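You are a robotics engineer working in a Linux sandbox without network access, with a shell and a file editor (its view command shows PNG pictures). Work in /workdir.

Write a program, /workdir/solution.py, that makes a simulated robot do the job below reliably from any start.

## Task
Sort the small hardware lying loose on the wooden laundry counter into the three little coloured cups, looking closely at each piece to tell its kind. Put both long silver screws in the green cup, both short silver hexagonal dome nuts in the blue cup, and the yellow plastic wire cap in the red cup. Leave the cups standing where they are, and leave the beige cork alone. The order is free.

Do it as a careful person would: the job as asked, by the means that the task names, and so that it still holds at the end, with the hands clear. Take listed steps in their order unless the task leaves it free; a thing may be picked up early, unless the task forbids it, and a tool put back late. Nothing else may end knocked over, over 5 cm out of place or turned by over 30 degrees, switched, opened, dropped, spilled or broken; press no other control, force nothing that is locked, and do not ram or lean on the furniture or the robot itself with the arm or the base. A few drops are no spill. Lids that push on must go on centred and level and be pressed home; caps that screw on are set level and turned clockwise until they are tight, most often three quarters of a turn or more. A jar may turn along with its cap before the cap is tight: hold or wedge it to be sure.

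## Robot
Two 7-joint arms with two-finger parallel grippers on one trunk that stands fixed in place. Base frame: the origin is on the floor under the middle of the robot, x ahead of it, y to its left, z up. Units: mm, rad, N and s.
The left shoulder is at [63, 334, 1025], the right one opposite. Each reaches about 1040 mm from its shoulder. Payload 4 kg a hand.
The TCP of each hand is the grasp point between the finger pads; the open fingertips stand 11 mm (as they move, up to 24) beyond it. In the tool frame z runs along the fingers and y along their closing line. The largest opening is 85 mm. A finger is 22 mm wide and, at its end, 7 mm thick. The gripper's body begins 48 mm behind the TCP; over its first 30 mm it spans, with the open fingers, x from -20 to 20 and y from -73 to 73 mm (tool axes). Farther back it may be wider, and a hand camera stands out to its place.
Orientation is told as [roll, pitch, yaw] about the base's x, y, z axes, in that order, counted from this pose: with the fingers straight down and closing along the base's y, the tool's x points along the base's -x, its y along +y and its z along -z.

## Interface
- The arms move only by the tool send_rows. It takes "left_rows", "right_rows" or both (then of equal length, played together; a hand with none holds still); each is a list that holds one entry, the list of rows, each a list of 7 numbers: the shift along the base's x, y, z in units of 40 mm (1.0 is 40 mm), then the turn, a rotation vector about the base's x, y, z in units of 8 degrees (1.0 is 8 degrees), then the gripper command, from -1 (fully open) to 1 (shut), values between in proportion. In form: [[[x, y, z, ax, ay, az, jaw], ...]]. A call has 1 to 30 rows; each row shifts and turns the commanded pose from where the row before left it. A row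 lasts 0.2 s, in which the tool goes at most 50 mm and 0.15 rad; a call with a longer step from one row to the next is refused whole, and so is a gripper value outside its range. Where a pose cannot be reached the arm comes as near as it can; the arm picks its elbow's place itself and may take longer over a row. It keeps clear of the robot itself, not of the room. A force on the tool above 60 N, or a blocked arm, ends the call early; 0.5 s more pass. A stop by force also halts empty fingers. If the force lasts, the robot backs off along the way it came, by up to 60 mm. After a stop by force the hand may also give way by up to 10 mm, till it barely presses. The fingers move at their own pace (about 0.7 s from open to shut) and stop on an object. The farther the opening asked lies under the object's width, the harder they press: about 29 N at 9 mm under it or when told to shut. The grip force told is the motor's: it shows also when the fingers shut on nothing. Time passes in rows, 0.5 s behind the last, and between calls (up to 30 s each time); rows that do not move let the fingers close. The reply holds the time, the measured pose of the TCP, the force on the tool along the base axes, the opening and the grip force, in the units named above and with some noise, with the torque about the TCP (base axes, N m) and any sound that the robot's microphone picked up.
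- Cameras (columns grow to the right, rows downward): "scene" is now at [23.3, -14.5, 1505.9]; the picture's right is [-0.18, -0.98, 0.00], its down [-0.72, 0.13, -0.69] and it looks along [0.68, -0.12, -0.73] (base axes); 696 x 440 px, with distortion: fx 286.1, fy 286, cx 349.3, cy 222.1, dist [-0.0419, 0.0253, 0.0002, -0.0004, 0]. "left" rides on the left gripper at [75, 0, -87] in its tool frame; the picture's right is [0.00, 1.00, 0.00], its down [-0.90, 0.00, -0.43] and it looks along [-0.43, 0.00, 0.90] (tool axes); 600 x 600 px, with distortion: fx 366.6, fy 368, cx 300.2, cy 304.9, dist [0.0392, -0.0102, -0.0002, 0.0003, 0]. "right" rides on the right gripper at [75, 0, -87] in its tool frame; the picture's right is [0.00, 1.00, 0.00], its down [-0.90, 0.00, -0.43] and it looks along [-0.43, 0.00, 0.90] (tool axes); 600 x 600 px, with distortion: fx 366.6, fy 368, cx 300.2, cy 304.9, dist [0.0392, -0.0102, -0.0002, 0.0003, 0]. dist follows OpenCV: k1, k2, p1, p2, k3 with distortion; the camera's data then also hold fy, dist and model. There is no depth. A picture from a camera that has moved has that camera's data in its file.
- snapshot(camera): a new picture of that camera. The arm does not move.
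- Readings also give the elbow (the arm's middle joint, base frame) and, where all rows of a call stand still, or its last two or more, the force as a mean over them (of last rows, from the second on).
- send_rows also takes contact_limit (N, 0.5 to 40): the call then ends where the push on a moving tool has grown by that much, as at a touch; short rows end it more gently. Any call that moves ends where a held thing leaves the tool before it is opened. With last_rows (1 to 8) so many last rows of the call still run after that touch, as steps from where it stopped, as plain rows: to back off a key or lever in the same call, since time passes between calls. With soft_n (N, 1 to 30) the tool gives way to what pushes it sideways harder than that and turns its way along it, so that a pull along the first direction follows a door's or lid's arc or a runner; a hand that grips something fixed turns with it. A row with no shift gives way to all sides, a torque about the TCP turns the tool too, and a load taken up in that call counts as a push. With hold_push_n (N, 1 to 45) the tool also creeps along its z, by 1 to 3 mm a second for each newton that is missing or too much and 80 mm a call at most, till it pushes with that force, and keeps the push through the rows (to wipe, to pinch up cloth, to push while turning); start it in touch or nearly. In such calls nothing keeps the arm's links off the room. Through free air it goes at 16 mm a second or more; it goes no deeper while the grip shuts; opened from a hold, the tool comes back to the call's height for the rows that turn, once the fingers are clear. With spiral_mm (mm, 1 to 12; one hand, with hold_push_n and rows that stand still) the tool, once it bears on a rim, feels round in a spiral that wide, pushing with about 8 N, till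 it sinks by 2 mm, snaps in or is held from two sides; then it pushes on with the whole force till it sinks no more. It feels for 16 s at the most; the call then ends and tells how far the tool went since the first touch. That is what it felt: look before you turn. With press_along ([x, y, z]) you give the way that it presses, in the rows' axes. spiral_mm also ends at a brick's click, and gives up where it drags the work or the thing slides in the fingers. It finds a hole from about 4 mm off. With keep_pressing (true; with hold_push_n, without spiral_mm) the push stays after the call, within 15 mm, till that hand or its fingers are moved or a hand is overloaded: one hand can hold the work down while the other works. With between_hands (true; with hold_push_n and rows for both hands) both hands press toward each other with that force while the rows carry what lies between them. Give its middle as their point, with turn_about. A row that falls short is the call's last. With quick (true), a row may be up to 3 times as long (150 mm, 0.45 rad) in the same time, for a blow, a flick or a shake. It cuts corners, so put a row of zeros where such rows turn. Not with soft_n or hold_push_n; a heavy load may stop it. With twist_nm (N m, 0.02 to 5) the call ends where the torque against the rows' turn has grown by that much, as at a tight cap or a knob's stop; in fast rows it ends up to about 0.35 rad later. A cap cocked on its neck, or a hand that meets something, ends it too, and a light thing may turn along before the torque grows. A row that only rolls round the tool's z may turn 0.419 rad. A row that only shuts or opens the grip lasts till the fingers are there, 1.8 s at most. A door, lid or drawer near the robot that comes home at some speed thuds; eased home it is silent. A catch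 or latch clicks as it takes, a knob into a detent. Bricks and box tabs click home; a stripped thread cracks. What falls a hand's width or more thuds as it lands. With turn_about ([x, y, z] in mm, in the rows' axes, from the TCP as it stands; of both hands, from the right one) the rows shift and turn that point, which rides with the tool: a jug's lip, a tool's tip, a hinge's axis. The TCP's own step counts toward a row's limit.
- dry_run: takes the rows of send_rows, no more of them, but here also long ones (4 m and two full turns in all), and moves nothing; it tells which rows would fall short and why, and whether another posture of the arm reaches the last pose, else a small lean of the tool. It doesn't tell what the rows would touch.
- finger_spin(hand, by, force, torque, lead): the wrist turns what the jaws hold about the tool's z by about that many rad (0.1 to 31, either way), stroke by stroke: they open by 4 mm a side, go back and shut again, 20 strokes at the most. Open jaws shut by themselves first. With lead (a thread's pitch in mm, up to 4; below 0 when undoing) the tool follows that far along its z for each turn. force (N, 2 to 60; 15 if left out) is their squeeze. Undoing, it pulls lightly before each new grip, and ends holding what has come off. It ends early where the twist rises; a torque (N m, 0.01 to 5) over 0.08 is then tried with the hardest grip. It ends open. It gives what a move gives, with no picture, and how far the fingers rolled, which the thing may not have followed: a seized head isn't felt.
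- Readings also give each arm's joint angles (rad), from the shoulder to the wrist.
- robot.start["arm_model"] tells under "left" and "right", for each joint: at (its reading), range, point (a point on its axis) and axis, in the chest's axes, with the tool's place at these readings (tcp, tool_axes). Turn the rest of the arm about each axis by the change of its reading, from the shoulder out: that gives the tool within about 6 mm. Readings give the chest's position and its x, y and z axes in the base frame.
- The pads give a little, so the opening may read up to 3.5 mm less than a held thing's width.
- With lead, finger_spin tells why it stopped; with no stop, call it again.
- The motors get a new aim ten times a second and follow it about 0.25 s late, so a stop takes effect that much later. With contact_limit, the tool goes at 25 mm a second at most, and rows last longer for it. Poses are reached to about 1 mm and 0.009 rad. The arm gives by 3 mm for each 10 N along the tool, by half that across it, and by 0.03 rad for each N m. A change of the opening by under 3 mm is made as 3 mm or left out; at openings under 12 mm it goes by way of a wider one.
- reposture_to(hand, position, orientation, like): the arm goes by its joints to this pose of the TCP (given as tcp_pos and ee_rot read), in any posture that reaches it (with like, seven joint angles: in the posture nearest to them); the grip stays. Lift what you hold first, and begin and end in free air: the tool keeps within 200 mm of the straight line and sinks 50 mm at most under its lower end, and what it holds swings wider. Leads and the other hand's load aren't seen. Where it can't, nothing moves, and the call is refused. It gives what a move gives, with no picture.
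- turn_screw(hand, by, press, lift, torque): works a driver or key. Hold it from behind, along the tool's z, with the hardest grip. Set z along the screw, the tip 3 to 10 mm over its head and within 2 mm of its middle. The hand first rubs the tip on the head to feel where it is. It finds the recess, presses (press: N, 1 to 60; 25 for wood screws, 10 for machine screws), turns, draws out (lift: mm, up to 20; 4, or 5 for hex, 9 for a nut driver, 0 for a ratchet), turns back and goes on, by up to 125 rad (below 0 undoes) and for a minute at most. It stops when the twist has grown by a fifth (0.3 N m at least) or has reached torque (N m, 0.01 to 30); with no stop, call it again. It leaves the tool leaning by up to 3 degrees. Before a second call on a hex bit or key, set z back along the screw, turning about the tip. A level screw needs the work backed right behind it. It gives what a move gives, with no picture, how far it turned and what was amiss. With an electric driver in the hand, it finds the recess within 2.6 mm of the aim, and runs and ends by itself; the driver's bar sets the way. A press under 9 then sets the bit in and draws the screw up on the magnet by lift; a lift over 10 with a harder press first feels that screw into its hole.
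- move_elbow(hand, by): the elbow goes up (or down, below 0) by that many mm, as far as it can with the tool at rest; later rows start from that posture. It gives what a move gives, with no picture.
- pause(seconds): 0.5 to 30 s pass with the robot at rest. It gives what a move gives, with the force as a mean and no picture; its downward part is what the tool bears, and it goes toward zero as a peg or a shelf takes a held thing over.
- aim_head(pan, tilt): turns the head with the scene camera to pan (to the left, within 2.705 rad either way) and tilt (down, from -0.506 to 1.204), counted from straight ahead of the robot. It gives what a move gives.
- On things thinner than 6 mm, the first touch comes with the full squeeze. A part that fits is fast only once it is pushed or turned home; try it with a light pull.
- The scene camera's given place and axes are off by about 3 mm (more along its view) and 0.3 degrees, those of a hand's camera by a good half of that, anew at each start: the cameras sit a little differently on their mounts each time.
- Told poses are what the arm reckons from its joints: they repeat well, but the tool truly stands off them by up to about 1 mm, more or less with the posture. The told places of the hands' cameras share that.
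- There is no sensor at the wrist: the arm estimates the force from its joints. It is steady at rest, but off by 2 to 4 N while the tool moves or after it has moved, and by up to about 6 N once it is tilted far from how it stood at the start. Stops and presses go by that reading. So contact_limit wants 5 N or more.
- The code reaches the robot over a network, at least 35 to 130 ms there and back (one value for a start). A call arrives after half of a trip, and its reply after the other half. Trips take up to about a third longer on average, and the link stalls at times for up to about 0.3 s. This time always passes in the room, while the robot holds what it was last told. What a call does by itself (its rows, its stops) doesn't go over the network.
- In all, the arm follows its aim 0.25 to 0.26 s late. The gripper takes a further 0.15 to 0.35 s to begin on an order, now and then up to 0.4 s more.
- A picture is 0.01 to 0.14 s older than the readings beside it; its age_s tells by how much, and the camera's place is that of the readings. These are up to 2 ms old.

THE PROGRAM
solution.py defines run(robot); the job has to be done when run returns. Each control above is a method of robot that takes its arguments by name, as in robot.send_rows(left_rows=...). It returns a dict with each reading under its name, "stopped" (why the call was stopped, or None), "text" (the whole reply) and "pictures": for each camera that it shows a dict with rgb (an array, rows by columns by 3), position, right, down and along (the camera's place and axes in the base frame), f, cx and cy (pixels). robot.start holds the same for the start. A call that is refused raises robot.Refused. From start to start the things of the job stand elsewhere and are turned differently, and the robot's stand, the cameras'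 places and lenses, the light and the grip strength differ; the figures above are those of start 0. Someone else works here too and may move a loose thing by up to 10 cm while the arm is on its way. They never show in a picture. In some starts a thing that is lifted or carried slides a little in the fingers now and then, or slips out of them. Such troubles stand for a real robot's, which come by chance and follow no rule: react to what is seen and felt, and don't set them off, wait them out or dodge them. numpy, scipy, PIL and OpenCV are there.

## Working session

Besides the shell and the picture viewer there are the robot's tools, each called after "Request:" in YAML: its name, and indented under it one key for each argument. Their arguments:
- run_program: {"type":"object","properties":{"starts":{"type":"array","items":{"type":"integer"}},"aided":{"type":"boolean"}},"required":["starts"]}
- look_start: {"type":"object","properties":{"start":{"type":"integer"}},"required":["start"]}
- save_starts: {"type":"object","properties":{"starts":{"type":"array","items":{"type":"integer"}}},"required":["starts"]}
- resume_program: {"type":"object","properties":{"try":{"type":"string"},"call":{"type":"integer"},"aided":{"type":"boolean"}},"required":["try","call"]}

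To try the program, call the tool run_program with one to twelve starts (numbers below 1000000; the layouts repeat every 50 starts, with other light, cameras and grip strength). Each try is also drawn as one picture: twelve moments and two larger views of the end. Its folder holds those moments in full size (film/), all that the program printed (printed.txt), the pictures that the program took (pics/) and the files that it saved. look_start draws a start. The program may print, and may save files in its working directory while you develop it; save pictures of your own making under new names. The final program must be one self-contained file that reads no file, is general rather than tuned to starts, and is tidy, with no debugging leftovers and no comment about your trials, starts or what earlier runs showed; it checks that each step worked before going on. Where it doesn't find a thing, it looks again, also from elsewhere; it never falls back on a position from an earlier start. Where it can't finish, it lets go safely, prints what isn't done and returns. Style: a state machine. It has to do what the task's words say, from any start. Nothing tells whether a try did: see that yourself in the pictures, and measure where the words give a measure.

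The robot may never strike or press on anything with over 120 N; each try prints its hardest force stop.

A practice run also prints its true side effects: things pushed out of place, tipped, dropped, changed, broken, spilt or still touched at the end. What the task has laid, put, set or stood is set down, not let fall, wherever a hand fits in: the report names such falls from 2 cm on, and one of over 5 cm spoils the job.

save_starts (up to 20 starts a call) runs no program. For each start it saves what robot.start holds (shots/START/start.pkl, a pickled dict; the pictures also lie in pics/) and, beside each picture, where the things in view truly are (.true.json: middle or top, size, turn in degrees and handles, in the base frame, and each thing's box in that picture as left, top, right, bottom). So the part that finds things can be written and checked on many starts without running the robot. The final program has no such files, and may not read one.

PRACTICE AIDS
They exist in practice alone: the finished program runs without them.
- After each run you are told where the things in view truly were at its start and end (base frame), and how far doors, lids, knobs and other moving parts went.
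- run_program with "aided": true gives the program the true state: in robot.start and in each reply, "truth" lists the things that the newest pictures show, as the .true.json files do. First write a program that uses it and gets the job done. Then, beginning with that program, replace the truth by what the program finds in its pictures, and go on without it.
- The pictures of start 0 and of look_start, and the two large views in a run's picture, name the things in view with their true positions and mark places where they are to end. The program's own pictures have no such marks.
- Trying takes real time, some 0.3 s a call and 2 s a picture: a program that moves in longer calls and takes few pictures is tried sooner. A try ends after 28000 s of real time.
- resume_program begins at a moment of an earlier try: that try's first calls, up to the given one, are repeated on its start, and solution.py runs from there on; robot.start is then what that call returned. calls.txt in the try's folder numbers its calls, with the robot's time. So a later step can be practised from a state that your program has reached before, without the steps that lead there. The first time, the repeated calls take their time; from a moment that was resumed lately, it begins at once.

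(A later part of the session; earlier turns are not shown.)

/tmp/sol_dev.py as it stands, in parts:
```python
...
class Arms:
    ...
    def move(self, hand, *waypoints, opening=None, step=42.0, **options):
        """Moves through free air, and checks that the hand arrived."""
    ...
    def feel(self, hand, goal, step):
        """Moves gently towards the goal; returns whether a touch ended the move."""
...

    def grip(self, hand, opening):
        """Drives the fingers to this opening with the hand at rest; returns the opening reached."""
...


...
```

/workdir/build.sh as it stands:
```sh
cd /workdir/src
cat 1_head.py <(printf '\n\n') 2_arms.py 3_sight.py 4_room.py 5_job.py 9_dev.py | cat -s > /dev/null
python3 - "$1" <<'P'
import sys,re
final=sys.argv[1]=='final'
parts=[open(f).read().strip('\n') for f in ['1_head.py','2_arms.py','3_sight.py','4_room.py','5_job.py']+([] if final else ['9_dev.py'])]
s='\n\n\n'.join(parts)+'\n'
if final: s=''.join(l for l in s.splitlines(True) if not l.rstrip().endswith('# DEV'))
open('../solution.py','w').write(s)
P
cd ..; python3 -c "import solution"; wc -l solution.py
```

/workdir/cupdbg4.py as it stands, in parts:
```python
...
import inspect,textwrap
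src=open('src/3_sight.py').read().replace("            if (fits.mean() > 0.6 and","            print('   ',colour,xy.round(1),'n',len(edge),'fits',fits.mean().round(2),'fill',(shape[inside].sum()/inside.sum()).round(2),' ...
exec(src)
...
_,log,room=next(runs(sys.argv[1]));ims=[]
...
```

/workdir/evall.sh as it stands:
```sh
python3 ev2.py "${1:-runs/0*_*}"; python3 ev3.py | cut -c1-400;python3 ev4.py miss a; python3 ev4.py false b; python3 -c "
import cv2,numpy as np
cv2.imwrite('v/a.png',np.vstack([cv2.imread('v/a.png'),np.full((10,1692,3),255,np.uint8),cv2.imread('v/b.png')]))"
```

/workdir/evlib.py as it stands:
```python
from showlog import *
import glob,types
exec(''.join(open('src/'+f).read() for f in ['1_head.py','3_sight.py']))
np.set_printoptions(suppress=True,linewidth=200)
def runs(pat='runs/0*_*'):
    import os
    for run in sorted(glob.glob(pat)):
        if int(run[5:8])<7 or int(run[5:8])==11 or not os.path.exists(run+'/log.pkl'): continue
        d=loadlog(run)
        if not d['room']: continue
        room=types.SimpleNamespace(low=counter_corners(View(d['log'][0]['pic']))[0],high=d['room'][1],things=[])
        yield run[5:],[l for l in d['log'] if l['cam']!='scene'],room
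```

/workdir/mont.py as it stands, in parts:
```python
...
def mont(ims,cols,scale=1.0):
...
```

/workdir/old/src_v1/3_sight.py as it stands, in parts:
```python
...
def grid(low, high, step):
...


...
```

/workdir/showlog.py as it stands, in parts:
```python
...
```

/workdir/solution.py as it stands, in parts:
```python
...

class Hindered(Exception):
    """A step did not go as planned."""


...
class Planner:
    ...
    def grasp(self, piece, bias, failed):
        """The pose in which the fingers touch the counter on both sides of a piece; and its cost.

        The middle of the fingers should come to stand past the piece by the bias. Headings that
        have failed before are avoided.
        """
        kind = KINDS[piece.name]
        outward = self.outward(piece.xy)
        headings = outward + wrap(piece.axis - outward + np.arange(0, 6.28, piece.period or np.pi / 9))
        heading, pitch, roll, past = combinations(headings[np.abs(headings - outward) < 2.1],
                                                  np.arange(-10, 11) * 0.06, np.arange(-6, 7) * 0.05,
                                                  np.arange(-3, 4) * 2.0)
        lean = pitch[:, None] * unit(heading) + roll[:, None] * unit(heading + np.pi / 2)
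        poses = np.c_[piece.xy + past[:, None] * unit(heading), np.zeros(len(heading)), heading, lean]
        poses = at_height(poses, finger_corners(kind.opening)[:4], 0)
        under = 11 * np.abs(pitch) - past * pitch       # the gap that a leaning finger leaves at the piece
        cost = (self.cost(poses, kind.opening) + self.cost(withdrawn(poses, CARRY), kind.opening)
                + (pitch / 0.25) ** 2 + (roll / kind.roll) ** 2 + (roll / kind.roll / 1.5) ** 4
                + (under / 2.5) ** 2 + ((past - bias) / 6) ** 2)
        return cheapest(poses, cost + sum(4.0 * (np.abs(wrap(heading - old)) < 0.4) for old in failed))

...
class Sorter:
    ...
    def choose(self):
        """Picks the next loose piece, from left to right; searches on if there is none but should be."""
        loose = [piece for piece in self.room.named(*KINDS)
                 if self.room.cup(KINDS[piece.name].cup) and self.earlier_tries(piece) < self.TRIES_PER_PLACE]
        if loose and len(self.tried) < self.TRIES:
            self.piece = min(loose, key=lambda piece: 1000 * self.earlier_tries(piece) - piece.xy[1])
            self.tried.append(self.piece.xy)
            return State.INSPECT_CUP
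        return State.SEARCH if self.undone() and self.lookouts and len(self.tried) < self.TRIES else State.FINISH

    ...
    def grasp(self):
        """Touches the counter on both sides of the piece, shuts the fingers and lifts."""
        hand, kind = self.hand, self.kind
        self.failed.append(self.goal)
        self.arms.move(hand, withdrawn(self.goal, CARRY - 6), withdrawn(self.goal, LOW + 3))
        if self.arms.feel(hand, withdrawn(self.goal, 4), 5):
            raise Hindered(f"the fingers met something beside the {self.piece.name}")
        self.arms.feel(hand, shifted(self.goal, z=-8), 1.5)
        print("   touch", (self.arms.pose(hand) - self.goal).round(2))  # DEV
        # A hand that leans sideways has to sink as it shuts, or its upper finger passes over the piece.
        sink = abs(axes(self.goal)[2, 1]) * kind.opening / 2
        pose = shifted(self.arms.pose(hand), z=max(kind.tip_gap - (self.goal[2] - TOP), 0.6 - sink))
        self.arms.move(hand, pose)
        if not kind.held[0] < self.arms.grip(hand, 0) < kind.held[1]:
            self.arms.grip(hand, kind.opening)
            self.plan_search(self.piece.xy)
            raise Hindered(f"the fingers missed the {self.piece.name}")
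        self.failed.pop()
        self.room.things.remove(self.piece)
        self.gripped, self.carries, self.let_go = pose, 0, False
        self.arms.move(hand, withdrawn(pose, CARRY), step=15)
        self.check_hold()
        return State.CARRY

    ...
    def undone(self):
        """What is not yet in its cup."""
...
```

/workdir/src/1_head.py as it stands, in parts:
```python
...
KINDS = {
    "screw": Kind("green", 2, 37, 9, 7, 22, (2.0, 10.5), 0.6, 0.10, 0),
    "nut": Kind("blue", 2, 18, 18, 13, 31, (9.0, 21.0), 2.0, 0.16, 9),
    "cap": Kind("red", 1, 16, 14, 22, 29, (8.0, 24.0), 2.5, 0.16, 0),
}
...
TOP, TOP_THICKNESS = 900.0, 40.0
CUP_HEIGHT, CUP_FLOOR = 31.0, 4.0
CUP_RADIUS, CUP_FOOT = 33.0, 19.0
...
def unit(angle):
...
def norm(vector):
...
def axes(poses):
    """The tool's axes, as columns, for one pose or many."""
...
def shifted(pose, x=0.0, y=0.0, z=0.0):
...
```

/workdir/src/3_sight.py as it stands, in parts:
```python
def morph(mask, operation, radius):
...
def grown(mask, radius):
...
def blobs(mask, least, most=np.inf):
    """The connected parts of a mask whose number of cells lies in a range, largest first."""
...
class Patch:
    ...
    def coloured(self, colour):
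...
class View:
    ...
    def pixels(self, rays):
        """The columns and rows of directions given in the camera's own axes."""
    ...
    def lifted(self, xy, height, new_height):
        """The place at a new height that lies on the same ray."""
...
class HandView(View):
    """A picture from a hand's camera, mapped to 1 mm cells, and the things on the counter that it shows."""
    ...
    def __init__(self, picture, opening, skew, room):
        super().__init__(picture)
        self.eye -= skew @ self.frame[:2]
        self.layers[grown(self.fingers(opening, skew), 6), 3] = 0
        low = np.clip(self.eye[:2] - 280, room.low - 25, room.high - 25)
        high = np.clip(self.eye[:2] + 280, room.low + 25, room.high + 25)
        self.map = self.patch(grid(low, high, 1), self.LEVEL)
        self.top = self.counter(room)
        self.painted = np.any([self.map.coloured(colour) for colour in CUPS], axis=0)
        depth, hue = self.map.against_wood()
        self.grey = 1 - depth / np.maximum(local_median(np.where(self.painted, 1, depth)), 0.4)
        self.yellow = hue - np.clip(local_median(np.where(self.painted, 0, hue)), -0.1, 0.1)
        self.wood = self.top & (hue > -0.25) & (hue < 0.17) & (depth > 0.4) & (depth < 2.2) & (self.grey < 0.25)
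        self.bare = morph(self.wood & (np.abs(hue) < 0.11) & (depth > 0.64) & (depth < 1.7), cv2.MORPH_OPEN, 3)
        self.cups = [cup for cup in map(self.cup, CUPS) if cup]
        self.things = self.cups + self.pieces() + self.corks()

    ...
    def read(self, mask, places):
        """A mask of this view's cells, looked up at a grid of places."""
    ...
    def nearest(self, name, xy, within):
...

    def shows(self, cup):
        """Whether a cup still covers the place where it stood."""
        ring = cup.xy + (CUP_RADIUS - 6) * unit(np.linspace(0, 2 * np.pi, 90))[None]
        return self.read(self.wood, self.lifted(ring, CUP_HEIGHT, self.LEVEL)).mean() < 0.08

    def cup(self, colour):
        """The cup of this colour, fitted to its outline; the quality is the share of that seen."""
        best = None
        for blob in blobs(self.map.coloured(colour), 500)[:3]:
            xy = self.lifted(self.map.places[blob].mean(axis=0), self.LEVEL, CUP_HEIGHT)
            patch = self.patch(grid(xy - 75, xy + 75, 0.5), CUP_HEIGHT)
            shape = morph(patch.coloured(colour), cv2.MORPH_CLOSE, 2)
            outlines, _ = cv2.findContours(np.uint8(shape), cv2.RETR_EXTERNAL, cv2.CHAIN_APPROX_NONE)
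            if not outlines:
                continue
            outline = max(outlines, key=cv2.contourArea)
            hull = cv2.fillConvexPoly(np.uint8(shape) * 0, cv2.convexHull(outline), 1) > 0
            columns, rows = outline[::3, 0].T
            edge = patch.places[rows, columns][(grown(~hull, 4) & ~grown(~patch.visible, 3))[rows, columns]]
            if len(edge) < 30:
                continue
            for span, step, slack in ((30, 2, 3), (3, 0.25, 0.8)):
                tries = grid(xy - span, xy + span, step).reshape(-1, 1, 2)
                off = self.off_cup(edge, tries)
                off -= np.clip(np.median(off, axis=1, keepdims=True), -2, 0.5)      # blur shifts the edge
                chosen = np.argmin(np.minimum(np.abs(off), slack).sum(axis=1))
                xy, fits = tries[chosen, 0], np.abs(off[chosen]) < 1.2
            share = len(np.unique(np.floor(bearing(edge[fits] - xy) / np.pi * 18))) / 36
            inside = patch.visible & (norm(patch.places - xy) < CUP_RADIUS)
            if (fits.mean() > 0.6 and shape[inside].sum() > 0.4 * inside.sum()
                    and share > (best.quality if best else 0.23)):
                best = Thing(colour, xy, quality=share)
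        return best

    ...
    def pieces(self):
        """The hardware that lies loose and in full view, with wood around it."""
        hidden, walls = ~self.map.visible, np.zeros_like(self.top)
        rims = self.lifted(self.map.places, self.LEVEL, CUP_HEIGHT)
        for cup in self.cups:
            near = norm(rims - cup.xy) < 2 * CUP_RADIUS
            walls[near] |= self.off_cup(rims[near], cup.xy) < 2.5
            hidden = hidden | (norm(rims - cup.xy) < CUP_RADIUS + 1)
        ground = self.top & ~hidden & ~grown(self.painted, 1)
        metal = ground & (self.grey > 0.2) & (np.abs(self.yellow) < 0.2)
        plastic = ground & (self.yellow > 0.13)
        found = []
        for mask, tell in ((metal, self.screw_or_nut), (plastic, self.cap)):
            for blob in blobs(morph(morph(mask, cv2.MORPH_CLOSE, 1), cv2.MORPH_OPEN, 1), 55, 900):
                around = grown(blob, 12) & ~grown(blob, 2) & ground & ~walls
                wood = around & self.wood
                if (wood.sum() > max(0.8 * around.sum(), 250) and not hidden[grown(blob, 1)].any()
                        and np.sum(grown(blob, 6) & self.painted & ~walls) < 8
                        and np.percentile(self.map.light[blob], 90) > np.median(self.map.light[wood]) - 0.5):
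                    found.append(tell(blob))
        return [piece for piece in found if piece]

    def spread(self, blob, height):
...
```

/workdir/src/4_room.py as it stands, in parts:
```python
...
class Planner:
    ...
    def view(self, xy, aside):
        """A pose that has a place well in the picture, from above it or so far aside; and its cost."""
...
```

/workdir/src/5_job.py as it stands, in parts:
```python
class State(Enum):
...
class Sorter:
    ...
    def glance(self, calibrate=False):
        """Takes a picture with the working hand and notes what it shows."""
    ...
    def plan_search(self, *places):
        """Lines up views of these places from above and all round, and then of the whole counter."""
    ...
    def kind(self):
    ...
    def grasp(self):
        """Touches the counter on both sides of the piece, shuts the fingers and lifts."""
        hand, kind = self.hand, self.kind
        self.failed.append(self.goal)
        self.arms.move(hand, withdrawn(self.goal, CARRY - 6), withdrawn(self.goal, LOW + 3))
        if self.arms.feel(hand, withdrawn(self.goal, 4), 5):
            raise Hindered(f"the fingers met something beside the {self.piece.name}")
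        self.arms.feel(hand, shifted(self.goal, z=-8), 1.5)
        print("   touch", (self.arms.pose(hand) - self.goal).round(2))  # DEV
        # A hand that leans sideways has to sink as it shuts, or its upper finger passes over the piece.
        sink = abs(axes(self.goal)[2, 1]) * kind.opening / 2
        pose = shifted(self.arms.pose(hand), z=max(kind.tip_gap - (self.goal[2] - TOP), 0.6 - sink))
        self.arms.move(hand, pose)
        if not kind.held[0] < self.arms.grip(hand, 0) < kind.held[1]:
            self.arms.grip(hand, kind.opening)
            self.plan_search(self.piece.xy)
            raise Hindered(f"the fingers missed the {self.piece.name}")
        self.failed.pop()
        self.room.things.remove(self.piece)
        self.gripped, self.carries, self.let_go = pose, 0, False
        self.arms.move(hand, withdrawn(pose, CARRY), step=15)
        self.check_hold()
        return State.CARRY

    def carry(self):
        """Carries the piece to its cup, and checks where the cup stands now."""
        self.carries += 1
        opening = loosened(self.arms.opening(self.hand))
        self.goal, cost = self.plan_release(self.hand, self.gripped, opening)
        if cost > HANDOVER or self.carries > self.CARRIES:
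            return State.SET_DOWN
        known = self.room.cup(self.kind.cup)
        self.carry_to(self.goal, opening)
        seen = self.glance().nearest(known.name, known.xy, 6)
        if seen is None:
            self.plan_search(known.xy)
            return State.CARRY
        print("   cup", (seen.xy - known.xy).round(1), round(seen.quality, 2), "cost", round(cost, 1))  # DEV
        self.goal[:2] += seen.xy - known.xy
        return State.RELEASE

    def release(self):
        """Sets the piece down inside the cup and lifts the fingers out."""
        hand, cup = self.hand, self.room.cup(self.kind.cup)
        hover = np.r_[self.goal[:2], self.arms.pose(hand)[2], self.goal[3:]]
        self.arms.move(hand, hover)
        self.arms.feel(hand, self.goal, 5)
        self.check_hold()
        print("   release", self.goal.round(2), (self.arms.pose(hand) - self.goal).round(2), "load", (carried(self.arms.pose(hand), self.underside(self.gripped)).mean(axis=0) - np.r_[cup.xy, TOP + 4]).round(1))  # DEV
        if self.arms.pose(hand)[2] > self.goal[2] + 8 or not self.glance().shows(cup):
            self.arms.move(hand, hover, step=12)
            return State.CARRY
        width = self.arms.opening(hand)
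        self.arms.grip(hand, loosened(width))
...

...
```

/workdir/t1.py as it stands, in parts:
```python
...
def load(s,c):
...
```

View /workdir/v/a.png

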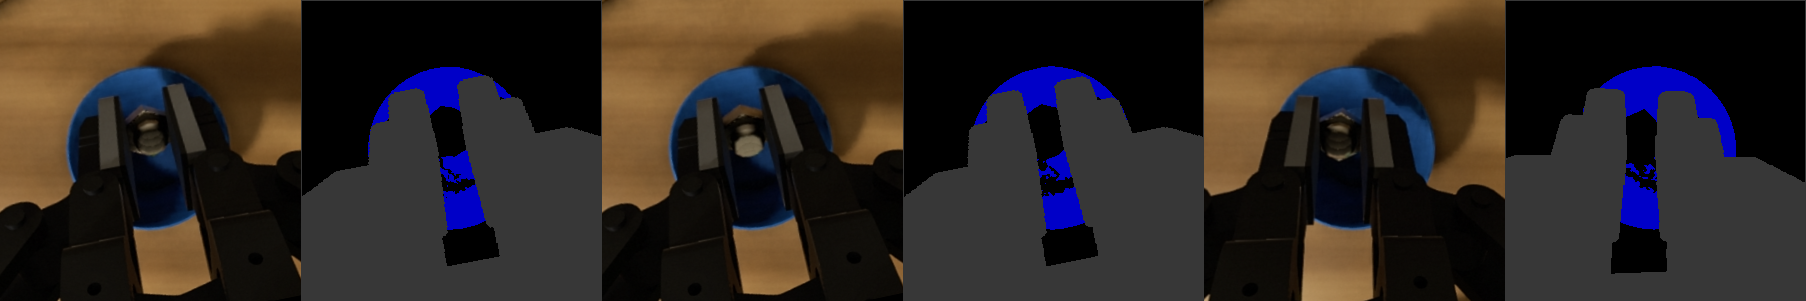

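```bash
cd /workdir && python3 - <<'P'
s=open('src/3_sight.py').read()
old=s[s.index("        for blob in blobs(self.map.coloured(colour), 500)[:3]:"):s.index("            if len(edge) < 30:")]
new='''        for blob in blobs(self.map.coloured(colour), 300)[:3]:
            xy = self.lifted(self.map.places[blob].mean(axis=0), self.LEVEL, CUP_HEIGHT)
            patch = self.patch(grid(xy - 75, xy + 75, 0.5), CUP_HEIGHT)
            shape = morph(morph(patch.coloured(colour), cv2.MORPH_CLOSE, 2), cv2.MORPH_OPEN, 1)
            joined = blobs(shape | (grown(shape, 24) & ~patch.visible), 600)    # the fingers cut it into parts
            if not joined:
                continue
            shape &= joined[0]
            hull = cv2.fillConvexPoly(np.uint8(shape), cv2.convexHull(cv2.findNonZero(np.uint8(shape))), 1) > 0
            edge = patch.places[shape & grown(~shape, 1) & grown(~hull, 4) & ~grown(~patch.visible, 3)][::3]
'''
s=s.replace(old,new)
old=s[s.index("    def shows(self, cup):"):s.index("    def cup(self, colour):")]
new='''    def shows(self, cup):
        """Whether a cup still covers the place where it stood."""
        ring = cup.xy + (CUP_RADIUS - 6) * unit(np.linspace(0, 2 * np.pi, 90))[None]
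        ring = self.lifted(ring, CUP_HEIGHT, self.LEVEL)
        return self.read(self.wood, ring).mean() < 0.08 < self.read(self.map.coloured(cup.name), ring).mean()

'''
s=s.replace(old,new)
open('src/3_sight.py','w').write(s)

s=open('src/5_job.py').read()
old=s[s.index("        seen = self.glance().nearest(known.name, known.xy, 6)"):s.index("    def release(self):")]
new='''        view = self.glance()
        seen = view.nearest(known.name, known.xy, 6)
        if seen:
            print("   cup", (seen.xy - known.xy).round(1), round(seen.quality, 2), "cost", round(cost, 1))  # DEV
            self.goal[:2] += seen.xy - known.xy
        elif self.room.cup(known.name) is not known or not view.shows(known):
            self.plan_search(known.xy)
            return State.CARRY
        return State.RELEASE

'''
s=s.replace(old,new)
old=s[s.index("        # A hand that leans sideways"):s.index("        if not kind.held[0]")]
new='''        roll = abs(axes(self.goal)[2, 1])
        if roll > 0.7 * kind.roll:      # sink in stages, or the upper finger passes over the piece
            for opening in (kind.width + 5, kind.width):
                self.arms.grip(hand, opening)
                self.arms.feel(hand, shifted(self.goal, z=-12), 1.5)
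                print("   sink", (self.arms.pose(hand) - self.goal).round(2))  # DEV
        pose = shifted(self.arms.pose(hand), z=max(kind.tip_gap - (self.goal[2] - TOP), 0.6 - 5 * roll))
        self.arms.move(hand, pose)
'''
s=s.replace(old,new)
open('src/5_job.py','w').write(s)
P
python3 cupdbg4.py runs/014_start19 87,114,141; cat ev2.py | head -50; time bash evall.sh 'runs/01[234]*'
```

```text
87
    edge blue 38
    blue [ 932.9 -158. ] n 38 fits 1.0 fill 0.67 share 0.33
    edge blue 37
    blue [ 932.8 -158. ] n 37 fits 1.0 fill 0.68 share 0.33
   blobs [np.int64(479), np.int64(304), np.int64(152)]
114
    edge blue 40
    blue [ 933.1 -158.4] n 40 fits 1.0 fill 0.64 share 0.36
   blobs [np.int64(482), np.int64(290), np.int64(112)]
141
    edge blue 54
    blue [ 933.1 -158.5] n 54 fits 1.0 fill 0.72 share 0.5
    edge blue 54
    blue [ 933.1 -158.5] n 54 fits 1.0 fill 0.72 share 0.5
   blobs [np.int64(869), np.int64(344)]
from evlib import *
import sys,time
N={'wood screw':'screw','cap nut':'nut','wire cap':'cap','muffin cup':'cup','cork':'cork'}
rec=[]
for name,log,room in runs(sys.argv[1] if len(sys.argv)>1 else 'runs/0*_*'):
    sk={h:np.zeros(2) for h in HANDS}
    for l in log:
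        if l['state']=='APPROACH' and l['opening']<40: sk[l['cam']]=finger_skew(View(l['pic']),l['opening'])
    corks=[t for l in log for t in l['truth'] or [] if t['name']=='cork'][:1]
    for l in log:
        if not l['truth']: continue
        v=HandView(l['pic'],l['opening'],sk[l['cam']],room)
        found=v.things
        found=[f for f in found if f]
        T=[t for t in l['truth'] if t['name'] in N and t['name']!='cork' and t['centre'][2]<1000]+corks
        used=set()
        for t in T:
            k=N[t['name']];c=np.array(t['centre'])
            if k in KINDS and (c[2]>925 or any(u['name']=='muffin cup' and norm(np.array(u['centre'][:2])-c[:2])<26 for u in T)): continue
            r={'screw':23,'cup':20}.get(k,14)
            vis=v.patch(c[:2]+unit(np.arange(14)/12*6.283)[None]*np.array([r/2,r/2,r,r])[:,None,None],{'cup':31,'cork':30}.get(k,6)).visible[1:-1,1:-1].all()
            m=[f for f in found if (f.name==k or k=='cup' and f.name in CUPS) and norm(f.xy-c[:2])<8]
            ang=np.degrees(np.arctan2(norm(c[:2]-v.eye[:2]),v.eye[2]-TOP))
            e=dict(run=name,n=l['n'],state=l['state'],kind=k,vis=vis,ang=ang,c=c,got=bool(m),cam=l['cam'])
            if m:
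                f=m[0];used.add(id(f));d=f.xy-c[:2];rt=v.frame[0,:2]/norm(v.frame[0,:2])
                e.update(err=np.array([d@rt,d@[rt[1],-rt[0]]]),q=f.quality,dbg=f.dbg,yaw=np.degrees(wrap(f.axis-np.radians(t['yaw']+90),f.period)) if f.period and k!='cap' else 0)
            rec.append(e)
        for f in found:
            if id(f) not in used: rec.append(dict(run=name,n=l['n'],state=l['state'],kind='false '+f.name,c=f.xy,q=f.quality,dbg=f.dbg))
pickle.dump(rec,open('v/rec.pkl','wb'))
screw SURVEY got 86/87 all 93/354 err [-0.18  0.12] [1.37 1.23] [3.27 3.09] yaw 0.2 1.4 4 dbg [1. 1. 1.]
screw INSPECT_PIECE got 57/57 all 57/57 err [-0.05  0.14] [1.13 1.04] [3.59 2.51] yaw -0.5 7.0 48 dbg [1. 1. 1.]
screw INSPECT_CUP got 3/3 all 4/6 err [ 0.64 -0.33] [1.5  0.43] [2.04 0.62] yaw 2.0 3.7 8 dbg [1. 1. 1.]
screw APPROACH got 5/5 all 52/58 err [-0.14  0.94] [0.73 1.02] [1.57 3.31] yaw -0.5 7.4 49 dbg [1. 1. 1.]
screw CARRY got 6/6 all 7/9 err [0.3  0.58] [1.26 0.72] [1.8  1.84] yaw -6.2 17.3 48 dbg [1. 1. 1.]
screw RELEASE got 10/10 all 11/15 err [0.59 0.46] [0.99 0.58] [1.71 1.87] yaw -8.0 19.0 48 dbg [1. 1. 1.]
nut SURVEY got 93/93 all 95/375 err [-0.5  -0.06] [1.46 1.46] [5.77 5.41] yaw -0.1 2.3 10 dbg [1. 1. 1.]
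nut INSPECT_PIECE got 55/55 all 55/55 err [-0.43  0.01] [0.81 1.19] [2.28 2.95] yaw 0.0 1.2 3 dbg [1. 1. 1.]
nut INSPECT_CUP got 4/4 all 4/4 err [ 0.5  -0.31] [0.73 0.32] [1.63 0.7 ] yaw -0.6 0.7 2 dbg [1. 1. 1.]
nut APPROACH got 52/52 all 53/54 err [-0.27 -1.03] [0.83 0.84] [3.46 2.36] yaw -0.2 0.9 2 dbg [1. 1. 1.]
nut CARRY got 3/3 all 3/5 err [-0.84 -0.66] [0.36 0.16] [1.34 0.85] yaw 0.1 0.7 1 dbg [1. 1. 1.]
nut RELEASE got 5/5 all 5/8 err [-0.93 -0.69] [0.39 0.16] [1.58 0.89] yaw -0.1 0.9 1 dbg [1. 1. 1.]
cap SURVEY got 43/43 all 45/192 err [-0.37  0.13] [1.35 1.27] [4.49 4.49] yaw 0.0 0.0 0 dbg [1. 1. 1.]
cap INSPECT_PIECE got 29/29 all 29/29 err [-0.17 -0.19] [0.8  1.01] [1.62 2.38] yaw 0.0 0.0 0 dbg [1. 1. 1.]
cap INSPECT_CUP got 1/1 all 1/1 err [-1.33  0.98] [0. 0.] [1.33 0.98] yaw 0.0 0.0 0 dbg [1. 1. 1.]
cap APPROACH got 27/28 all 27/28 err [-0.13  0.26] [0.61 0.71] [1.23 2.29] yaw 0.0 0.0 0 dbg [1. 1. 1.]
cup SURVEY got 101/101 all 173/576 err [-0.09 -0.33] [1.79 1.61] [6.79 4.44] yaw 0.0 0.0 0 dbg [0.25 0.34 0.94]
cup INSPECT_PIECE got 6/6 all 7/7 err [ 0.84 -0.92] [1.66 0.3 ] [3.41 1.31] yaw 0.0 0.0 0 dbg [0.56 0.79 0.97]
cup INSPECT_CUP got 137/137 all 137/137 err [ 0.07 -0.54] [0.89 0.92] [2.89 2.53] yaw 0.0 0.0 0 dbg [0.94 0.97 1.  ]
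cup APPROACH got 11/11 all 37/49 err [-0.12 -0.35] [1.47 1.36] [3.88 2.86] yaw 0.0 0.0 0 dbg [0.28 0.33 0.53]
cup CARRY got 3/3 all 142/150 err [-0.17 -1.01] [0.72 0.82] [2.21 4.17] yaw 0.0 0.0 0 dbg [0.31 0.5  0.64]
cup RELEASE got 3/3 all 248/259 err [-0.15 -1.07] [0.64 0.8 ] [1.99 4.06] yaw 0.0 0.0 0 dbg [0.28 0.53 0.61]
cork SURVEY got 24/28 all 31/192 err [-0.03  0.08] [1.65 1.99] [4.1 4.7] yaw 0.0 0.0 0 dbg [0.5  0.59 0.68]
cork INSPECT_PIECE got 3/3 all 3/3 err [-0.67 -1.37] [0.73 0.34] [1.7  1.85] yaw 0.0 0.0 0 dbg [0.64 0.65 0.69]
cork APPROACH got 6/7 all 6/12 err [-0.07 -0.48] [0.87 1.27] [1.68 2.1 ] yaw 0.0 0.0 0 dbg [0.5  0.51 0.58]
cork CARRY got 1/2 all 1/2 err [-0.51 -1.52] [0. 0.] [0.51 1.52] yaw 0.0 0.0 0 dbg [0.62 0.62 0.62]
cork RELEASE got 1/2 all 1/2 err [ 0.61 -1.38] [0. 0.] [0.61 1.38] yaw 0.0 0.0 0 dbg [0.63 0.63 0.63]
missed [('012_start7', 12, 'screw', 26), ('012_start7', 24, 'nut', 47), ('013_start1', 55, 'cap', 49), ('013_start13', 24, 'cap', 36), ('013_start13', 29, 'cap', 26)]
013_start14 124 INSPECT_PIECE false nut [ 560. -521.] 1.0 []
014_start15 116 INSPECT_PIECE false nut [ 550. -525.] 1.0 []
014_start23 124 INSPECT_PIECE false nut [ 547. -533.] 1.0 []
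false cork 3 [0.48 0.49 0.49 0.49]
real	5m35.381s
user	5m29.360s
sys	0m10.750s
```

```bash
cd /workdir && python3 - <<'P'
from evlib import *
ims=[]
for r,ns in (('013_start14',124),('014_start15',116),('014_start23',124)):
    _,log,room=next(runs('runs/'+r))
    i=[k for k,l in enumerate(log) if l['n']==ns][0]
    j=[k for k,l in enumerate(log) if k>i and l['state']=='INSPECT_PIECE'][0]
    for l in (log[i],log[j]):
        v=HandView(l['pic'],l['opening'],np.zeros(2),room)
        im=l['pic']['rgb'][:,:,::-1].copy()
        for t in v.things:
            p=v.pixels((np.r_[t.xy,905]-v.eye)@v.frame.T)
            cv2.circle(im,tuple(int(x) for x in p),22,(0,255,255),1);cv2.putText(im,t.name,tuple(int(x)+20 for x in p),0,.5,(0,255,255))
        cv2.putText(im,f"{r} {l['n']}",(3,15),0,.5,(255,255,255))
        ims.append(im)
cv2.imwrite('v/a.png',mont(ims[::2]+ims[1::2],3))
P
grep -A3 "STATE INSPECT_CUP.*nut\[ *5[456]" runs/013_start14/printed.txt runs/014_start15/printed.txt runs/014_start23/printed.txt | cut -c1-150
```

```text
runs/013_start14/printed.txt:STATE INSPECT_CUP 144 nut[ 561.1 -521.1]
runs/013_start14/printed.txt-   plan nut right [ 561.05 -517.1   902.44    1.58   -0.05   -0.12] 139.4 3.9
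runs/013_start14/printed.txt-  #145 send t256.4 r [777.6, -198.6, 1068.0] w84.8 F[0.3, 0.7, 1.1] q[0.22, 0.94, 0.07, 0.35, 0.0, 1.57, -0.19] el[392.0,
runs/013_start14/printed.txt-   contents Contents(area=347.0, middle=array([1.37752161, 0.47622478]))
--
runs/014_start23/printed.txt:STATE INSPECT_CUP 144 nut[ 545.5 -534.6]
runs/014_start23/printed.txt-   plan nut right [ 545.27 -528.56  911.4     1.61    0.32   -0.47] 98.2 1.8
runs/014_start23/printed.txt-  #145 send t257.3 r [777.4, -263.7, 1068.2] w85.3 F[-0.4, -0.3, -1.0] q[0.11, 0.87, 0.03, 0.48, 0.01, 1.49, -0.1] el[380
runs/014_start23/printed.txt-   contents Contents(area=342.25, middle=array([1.97845142, 3.43681519]))
```

View /workdir/v/a.png

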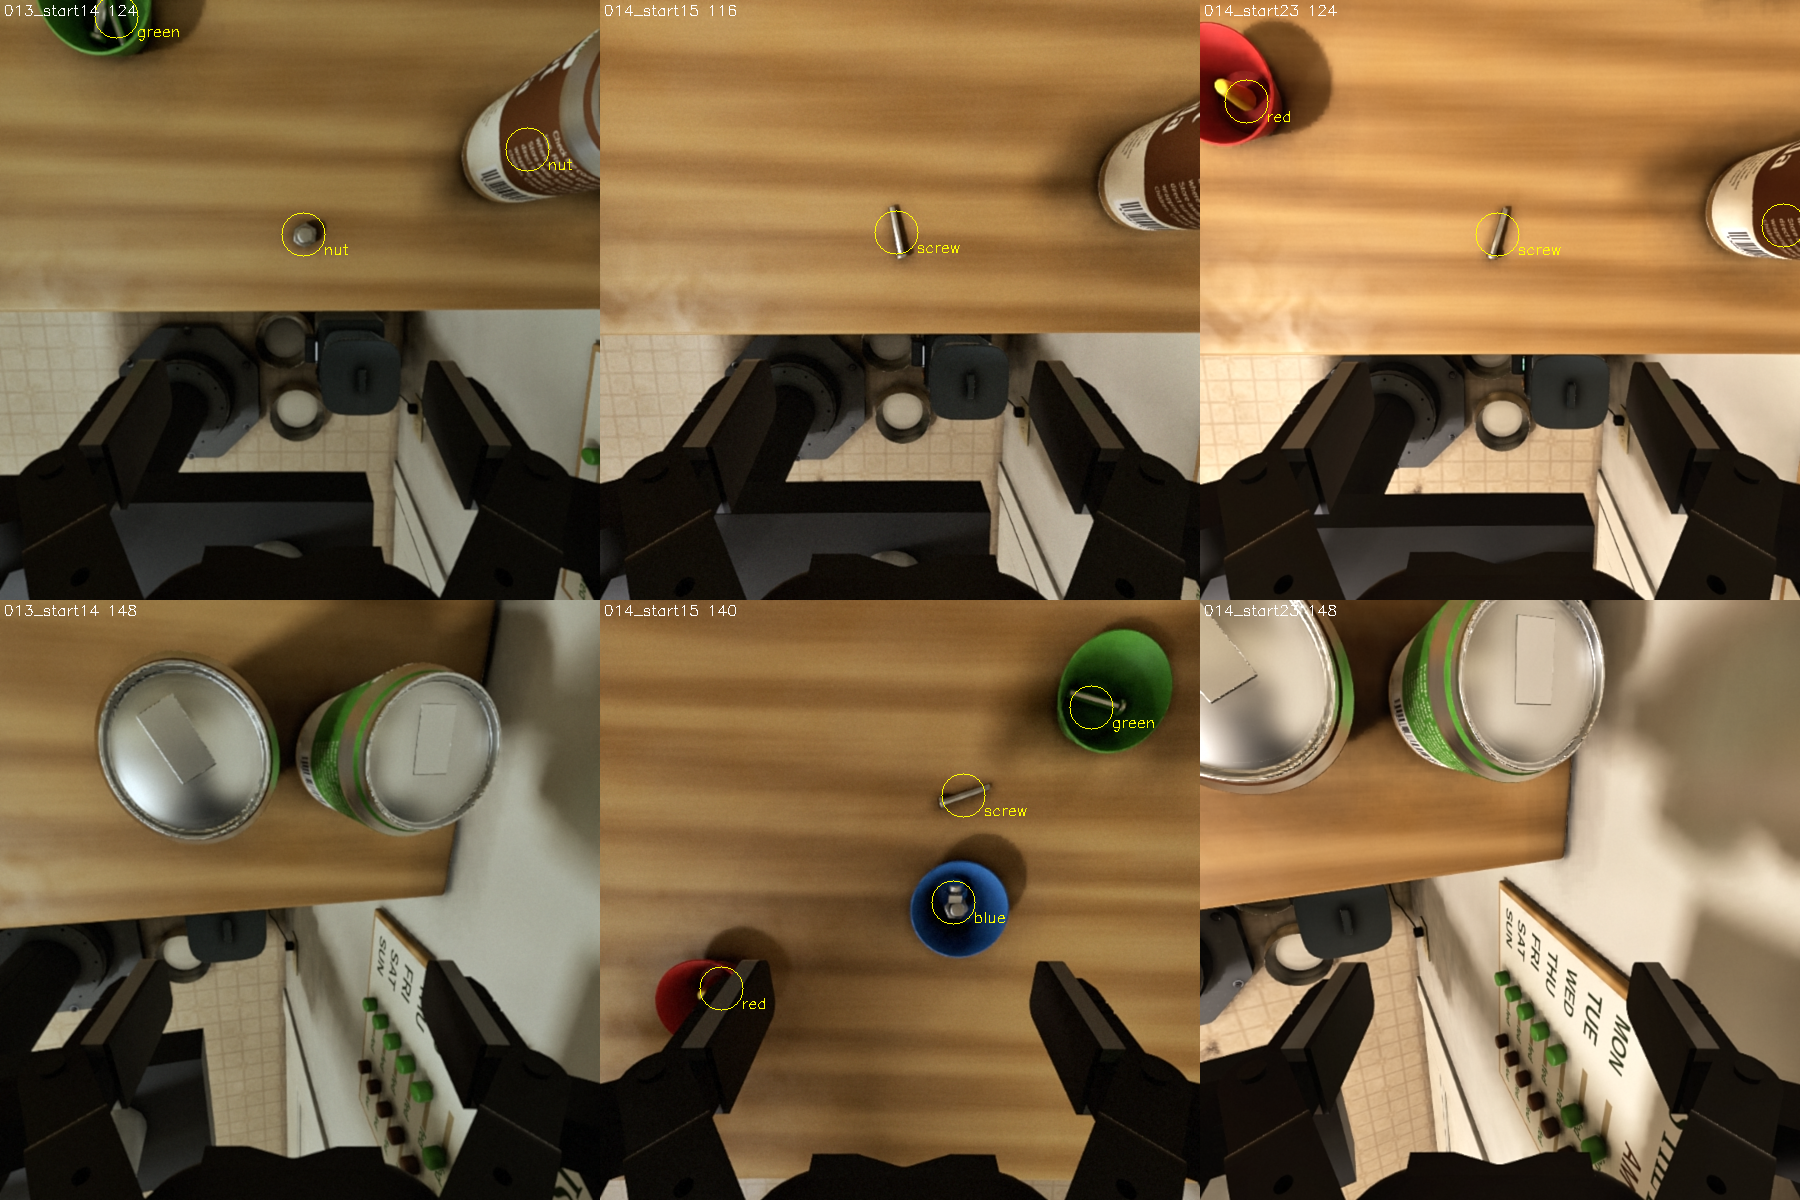

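```bash
cd /workdir && python3 - <<'P'
s=open('src/3_sight.py').read()
s=s.replace('''                    found.append(tell(blob))
''','''                    found.append(tell(blob))
                    if found[-1]: found[-1].dbg = (self.bare[around].mean(), np.median(self.dep[around]), np.median(self.hue[around]), np.median(self.map.light[wood]) - np.median(self.map.light[self.bare]), self.wood[grown(blob, 22) & ~grown(blob, 2) & ground & ~walls].mean())  # DEV
''').replace('''        self.wood = self.top''','''        self.dep, self.hue = depth, hue  # DEV
        self.wood = self.top''')
open('src/3_sight.py','w').write(s)
P
cat > ev11.py <<'P'
from evlib import *
HandView.corks=lambda s:[]
N={'wood screw':'screw','cap nut':'nut','wire cap':'cap'}
R=[]
for name,log,room in runs(sys.argv[1]):
    for l in log:
        if l['state'] not in('SURVEY','INSPECT_PIECE','APPROACH','SEARCH','INSPECT_CUP') or not l['truth']: continue
        v=HandView(l['pic'],l['opening'],np.zeros(2),room)
        for f in v.things:
            if f.name in KINDS:
                ok=any(N.get(t['name'])==f.name and norm(f.xy-t['centre'][:2])<10 for t in l['truth'])
                R.append((ok,name,l['n'],f.name,f.dbg))
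pickle.dump(R,open(sys.argv[2],'wb'))
P
(python3 ev11.py 'runs/01[02]*' v/r1.pkl; python3 ev11.py 'runs/013_start1[1-4]' v/r3.pkl) & python3 ev11.py 'runs/014*' v/r2.pkl;python3 ev11.py 'runs/013_start1[5-7]' v/r4.pkl; wait
python3 - <<'P'
import pickle,numpy as np
np.set_printoptions(suppress=True,precision=2,linewidth=200)
R=sum([pickle.load(open(f'/workdir/v/r{i}.pkl','rb')) for i in (1,2,3,4)],[])
T=np.array([r[4] for r in R if r[0]]);print(len(T));print(np.percentile(T,[0,0.5,1,5,50,95,99,100],axis=0))
for r in R:
    if not r[0] or r[4][0]<0.6: print(r[:4],np.array(r[4]))
P
```

```text
733
[[ 0.    0.49 -0.07 -0.67  0.85]
 [ 0.2   0.57 -0.05 -0.53  0.91]
 [ 0.41  0.62 -0.05 -0.48  0.95]
 [ 0.88  0.74 -0.03 -0.32  1.  ]
 [ 1.    0.98 -0.   -0.02  1.  ]
 [ 1.    1.11  0.01  0.18  1.  ]
 [ 1.    1.18  0.03  0.3   1.  ]
 [ 1.    1.26  0.04  0.51  1.  ]]
(True, '010_start10', 49, 'cap') [0.12 0.5  0.   0.26 0.91]
(True, '010_start10', 54, 'cap') [0.45 0.61 0.01 0.35 0.85]
(True, '012_start0', 10, 'nut') [ 0.48  0.66 -0.05  0.16  1.  ]
(True, '012_start6', 57, 'cap') [ 0.55  0.66 -0.01  0.31  0.9 ]
(True, '012_start7', 79, 'screw') [ 0.5   0.67 -0.02  0.17  1.  ]
(True, '014_start18', 12, 'nut') [0.17 0.57 0.04 0.23 0.93]
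(True, '014_start18', 12, 'cap') [0.26 0.61 0.03 0.2  0.99]
(True, '014_start21', 24, 'cap') [ 0.1   0.49 -0.    0.46  0.94]
(True, '014_start21', 29, 'cap') [ 0.27  0.53 -0.01  0.51  0.9 ]
(True, '014_start22', 14, 'nut') [ 0.59  0.72 -0.05  0.12  0.99]
(True, '014_start22', 24, 'nut') [ 0.    0.57 -0.03  0.25  0.91]
(True, '014_start22', 29, 'cap') [ 0.5   0.66 -0.02  0.38  0.99]
(False, '014_start23', 124, 'nut') [ 0.    1.38 -0.16 -1.14  0.74]
(False, '013_start12', 120, 'screw') [ 0.52  0.95 -0.02 -0.18  0.76]
(True, '013_start13', 14, 'screw') [ 0.56  0.66 -0.04  0.14  1.  ]
(False, '013_start14', 124, 'nut') [ 0.    1.05 -0.16 -0.64  0.67]
(True, '013_start16', 22, 'nut') [0.39 0.63 0.   0.25 1.  ]
(True, '013_start17', 20, 'nut') [ 0.22  0.6  -0.01  0.27  0.94]
(False, '013_start17', 124, 'nut') [ 0.    1.35 -0.14 -0.81  0.85]
```

```bash
cd /workdir && cat > showdet.py <<'P'
from evlib import *
ims=[]
for a in sys.argv[1:]:
    r,ns=a.split(':')
    _,log,room=next(runs('runs/'+r))
    for l in log:
        if str(l['n']) not in ns.split(','): continue
        v=HandView(l['pic'],l['opening'],np.zeros(2),room)
        im=l['pic']['rgb'][:,:,::-1].copy()
        for t in v.things:
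            p=v.pixels((np.r_[t.xy,905]-v.eye)@v.frame.T)
            cv2.circle(im,tuple(int(x) for x in p),30,(0,255,255),1);cv2.putText(im,t.name,tuple(int(x)+24 for x in p),0,.5,(0,255,255))
        cv2.putText(im,f"{r} {l['n']} {l['state']}",(3,15),0,.5,(255,255,255))
        ims.append(im)
cv2.imwrite('v/a.png',mont(ims,3))
P
python3 showdet.py 013_start12:120 013_start17:124 013_start1:55
```

```text
(no output)
```

View /workdir/v/a.png

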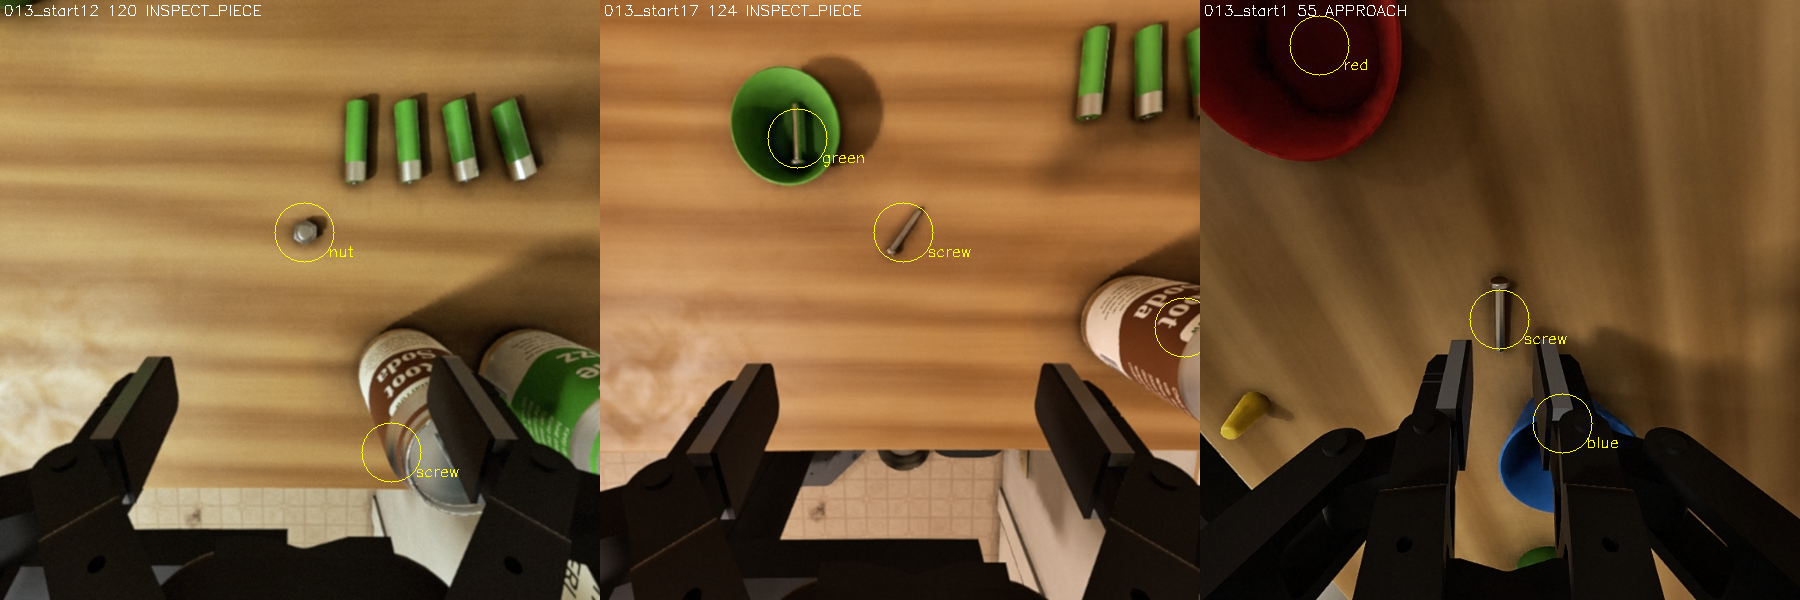

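```bash
cd /workdir && python3 - <<'P'
s=open('src/3_sight.py').read()
import re
s=''.join(l for l in s.splitlines(True) if 'found[-1].dbg' not in l and 'self.dep, self.hue' not in l)
old=s[s.index("        self.wood = self.top"):s.index("        self.cups = [cup for")]
new='''        self.wood = self.top & (hue > -0.25) & (hue < 0.17) & (depth > 0.4) & (depth < 2.2) & (self.grey < 0.25)
        self.plain = self.wood & (np.abs(hue) < 0.11)       # without the tinges that labels have too
        self.bare = morph(self.plain & (depth > 0.64) & (depth < 1.7), cv2.MORPH_OPEN, 3)
'''
s=s.replace(old,new)
old='''                if (wood.sum() > max(0.8 * around.sum(), 250) and not hidden[grown(blob, 1)].any()
                        and np.sum(grown(blob, 6) & self.painted & ~walls) < 8
'''
new='''                if (wood.sum() > max(0.8 * around.sum(), 250) and self.plain[wood].mean() > 0.5
                        and not hidden[grown(blob, 1)].any() and np.sum(grown(blob, 6) & self.painted & ~walls) < 8
'''
assert old in s
s=s.replace(old,new)
open('src/3_sight.py','w').write(s)
P
bash build.sh dev
python3 - <<'P'
s=open('/workdir/solution.py').read()
s=s.replace("np.arange(-10, 11) * 0.06, np.arange(-6, 7) * 0.05,","np.arange(-10, 11) * 0.06, (np.array([-1, 1]) * _ROLL[0] if piece.name == 'screw' else np.arange(-6, 7) * 0.05),")
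s=s.replace('''        self.failed.append(self.goal)
''','''        self.failed.append(self.goal)
        print("   ROLL", _ROLL[0]); _ROLL.append(_ROLL.pop(0))
''')
s=s.replace("if self.room.cup(KINDS[piece.name].cup) and self","if piece.name == 'screw' and self.room.cup(KINDS[piece.name].cup) and self")
s=s.replace("return State.SEARCH if self.undone() and","return State.SEARCH if self.sorted['screw'] < 2 and")
s=s.replace("class Hindered","_ROLL = [0.2, 0.3, 0.25, 0.35, 0.15]\nclass Hindered")
open('/workdir/solution.py','w').write(s)
P
```

```text
1163 solution.py
```

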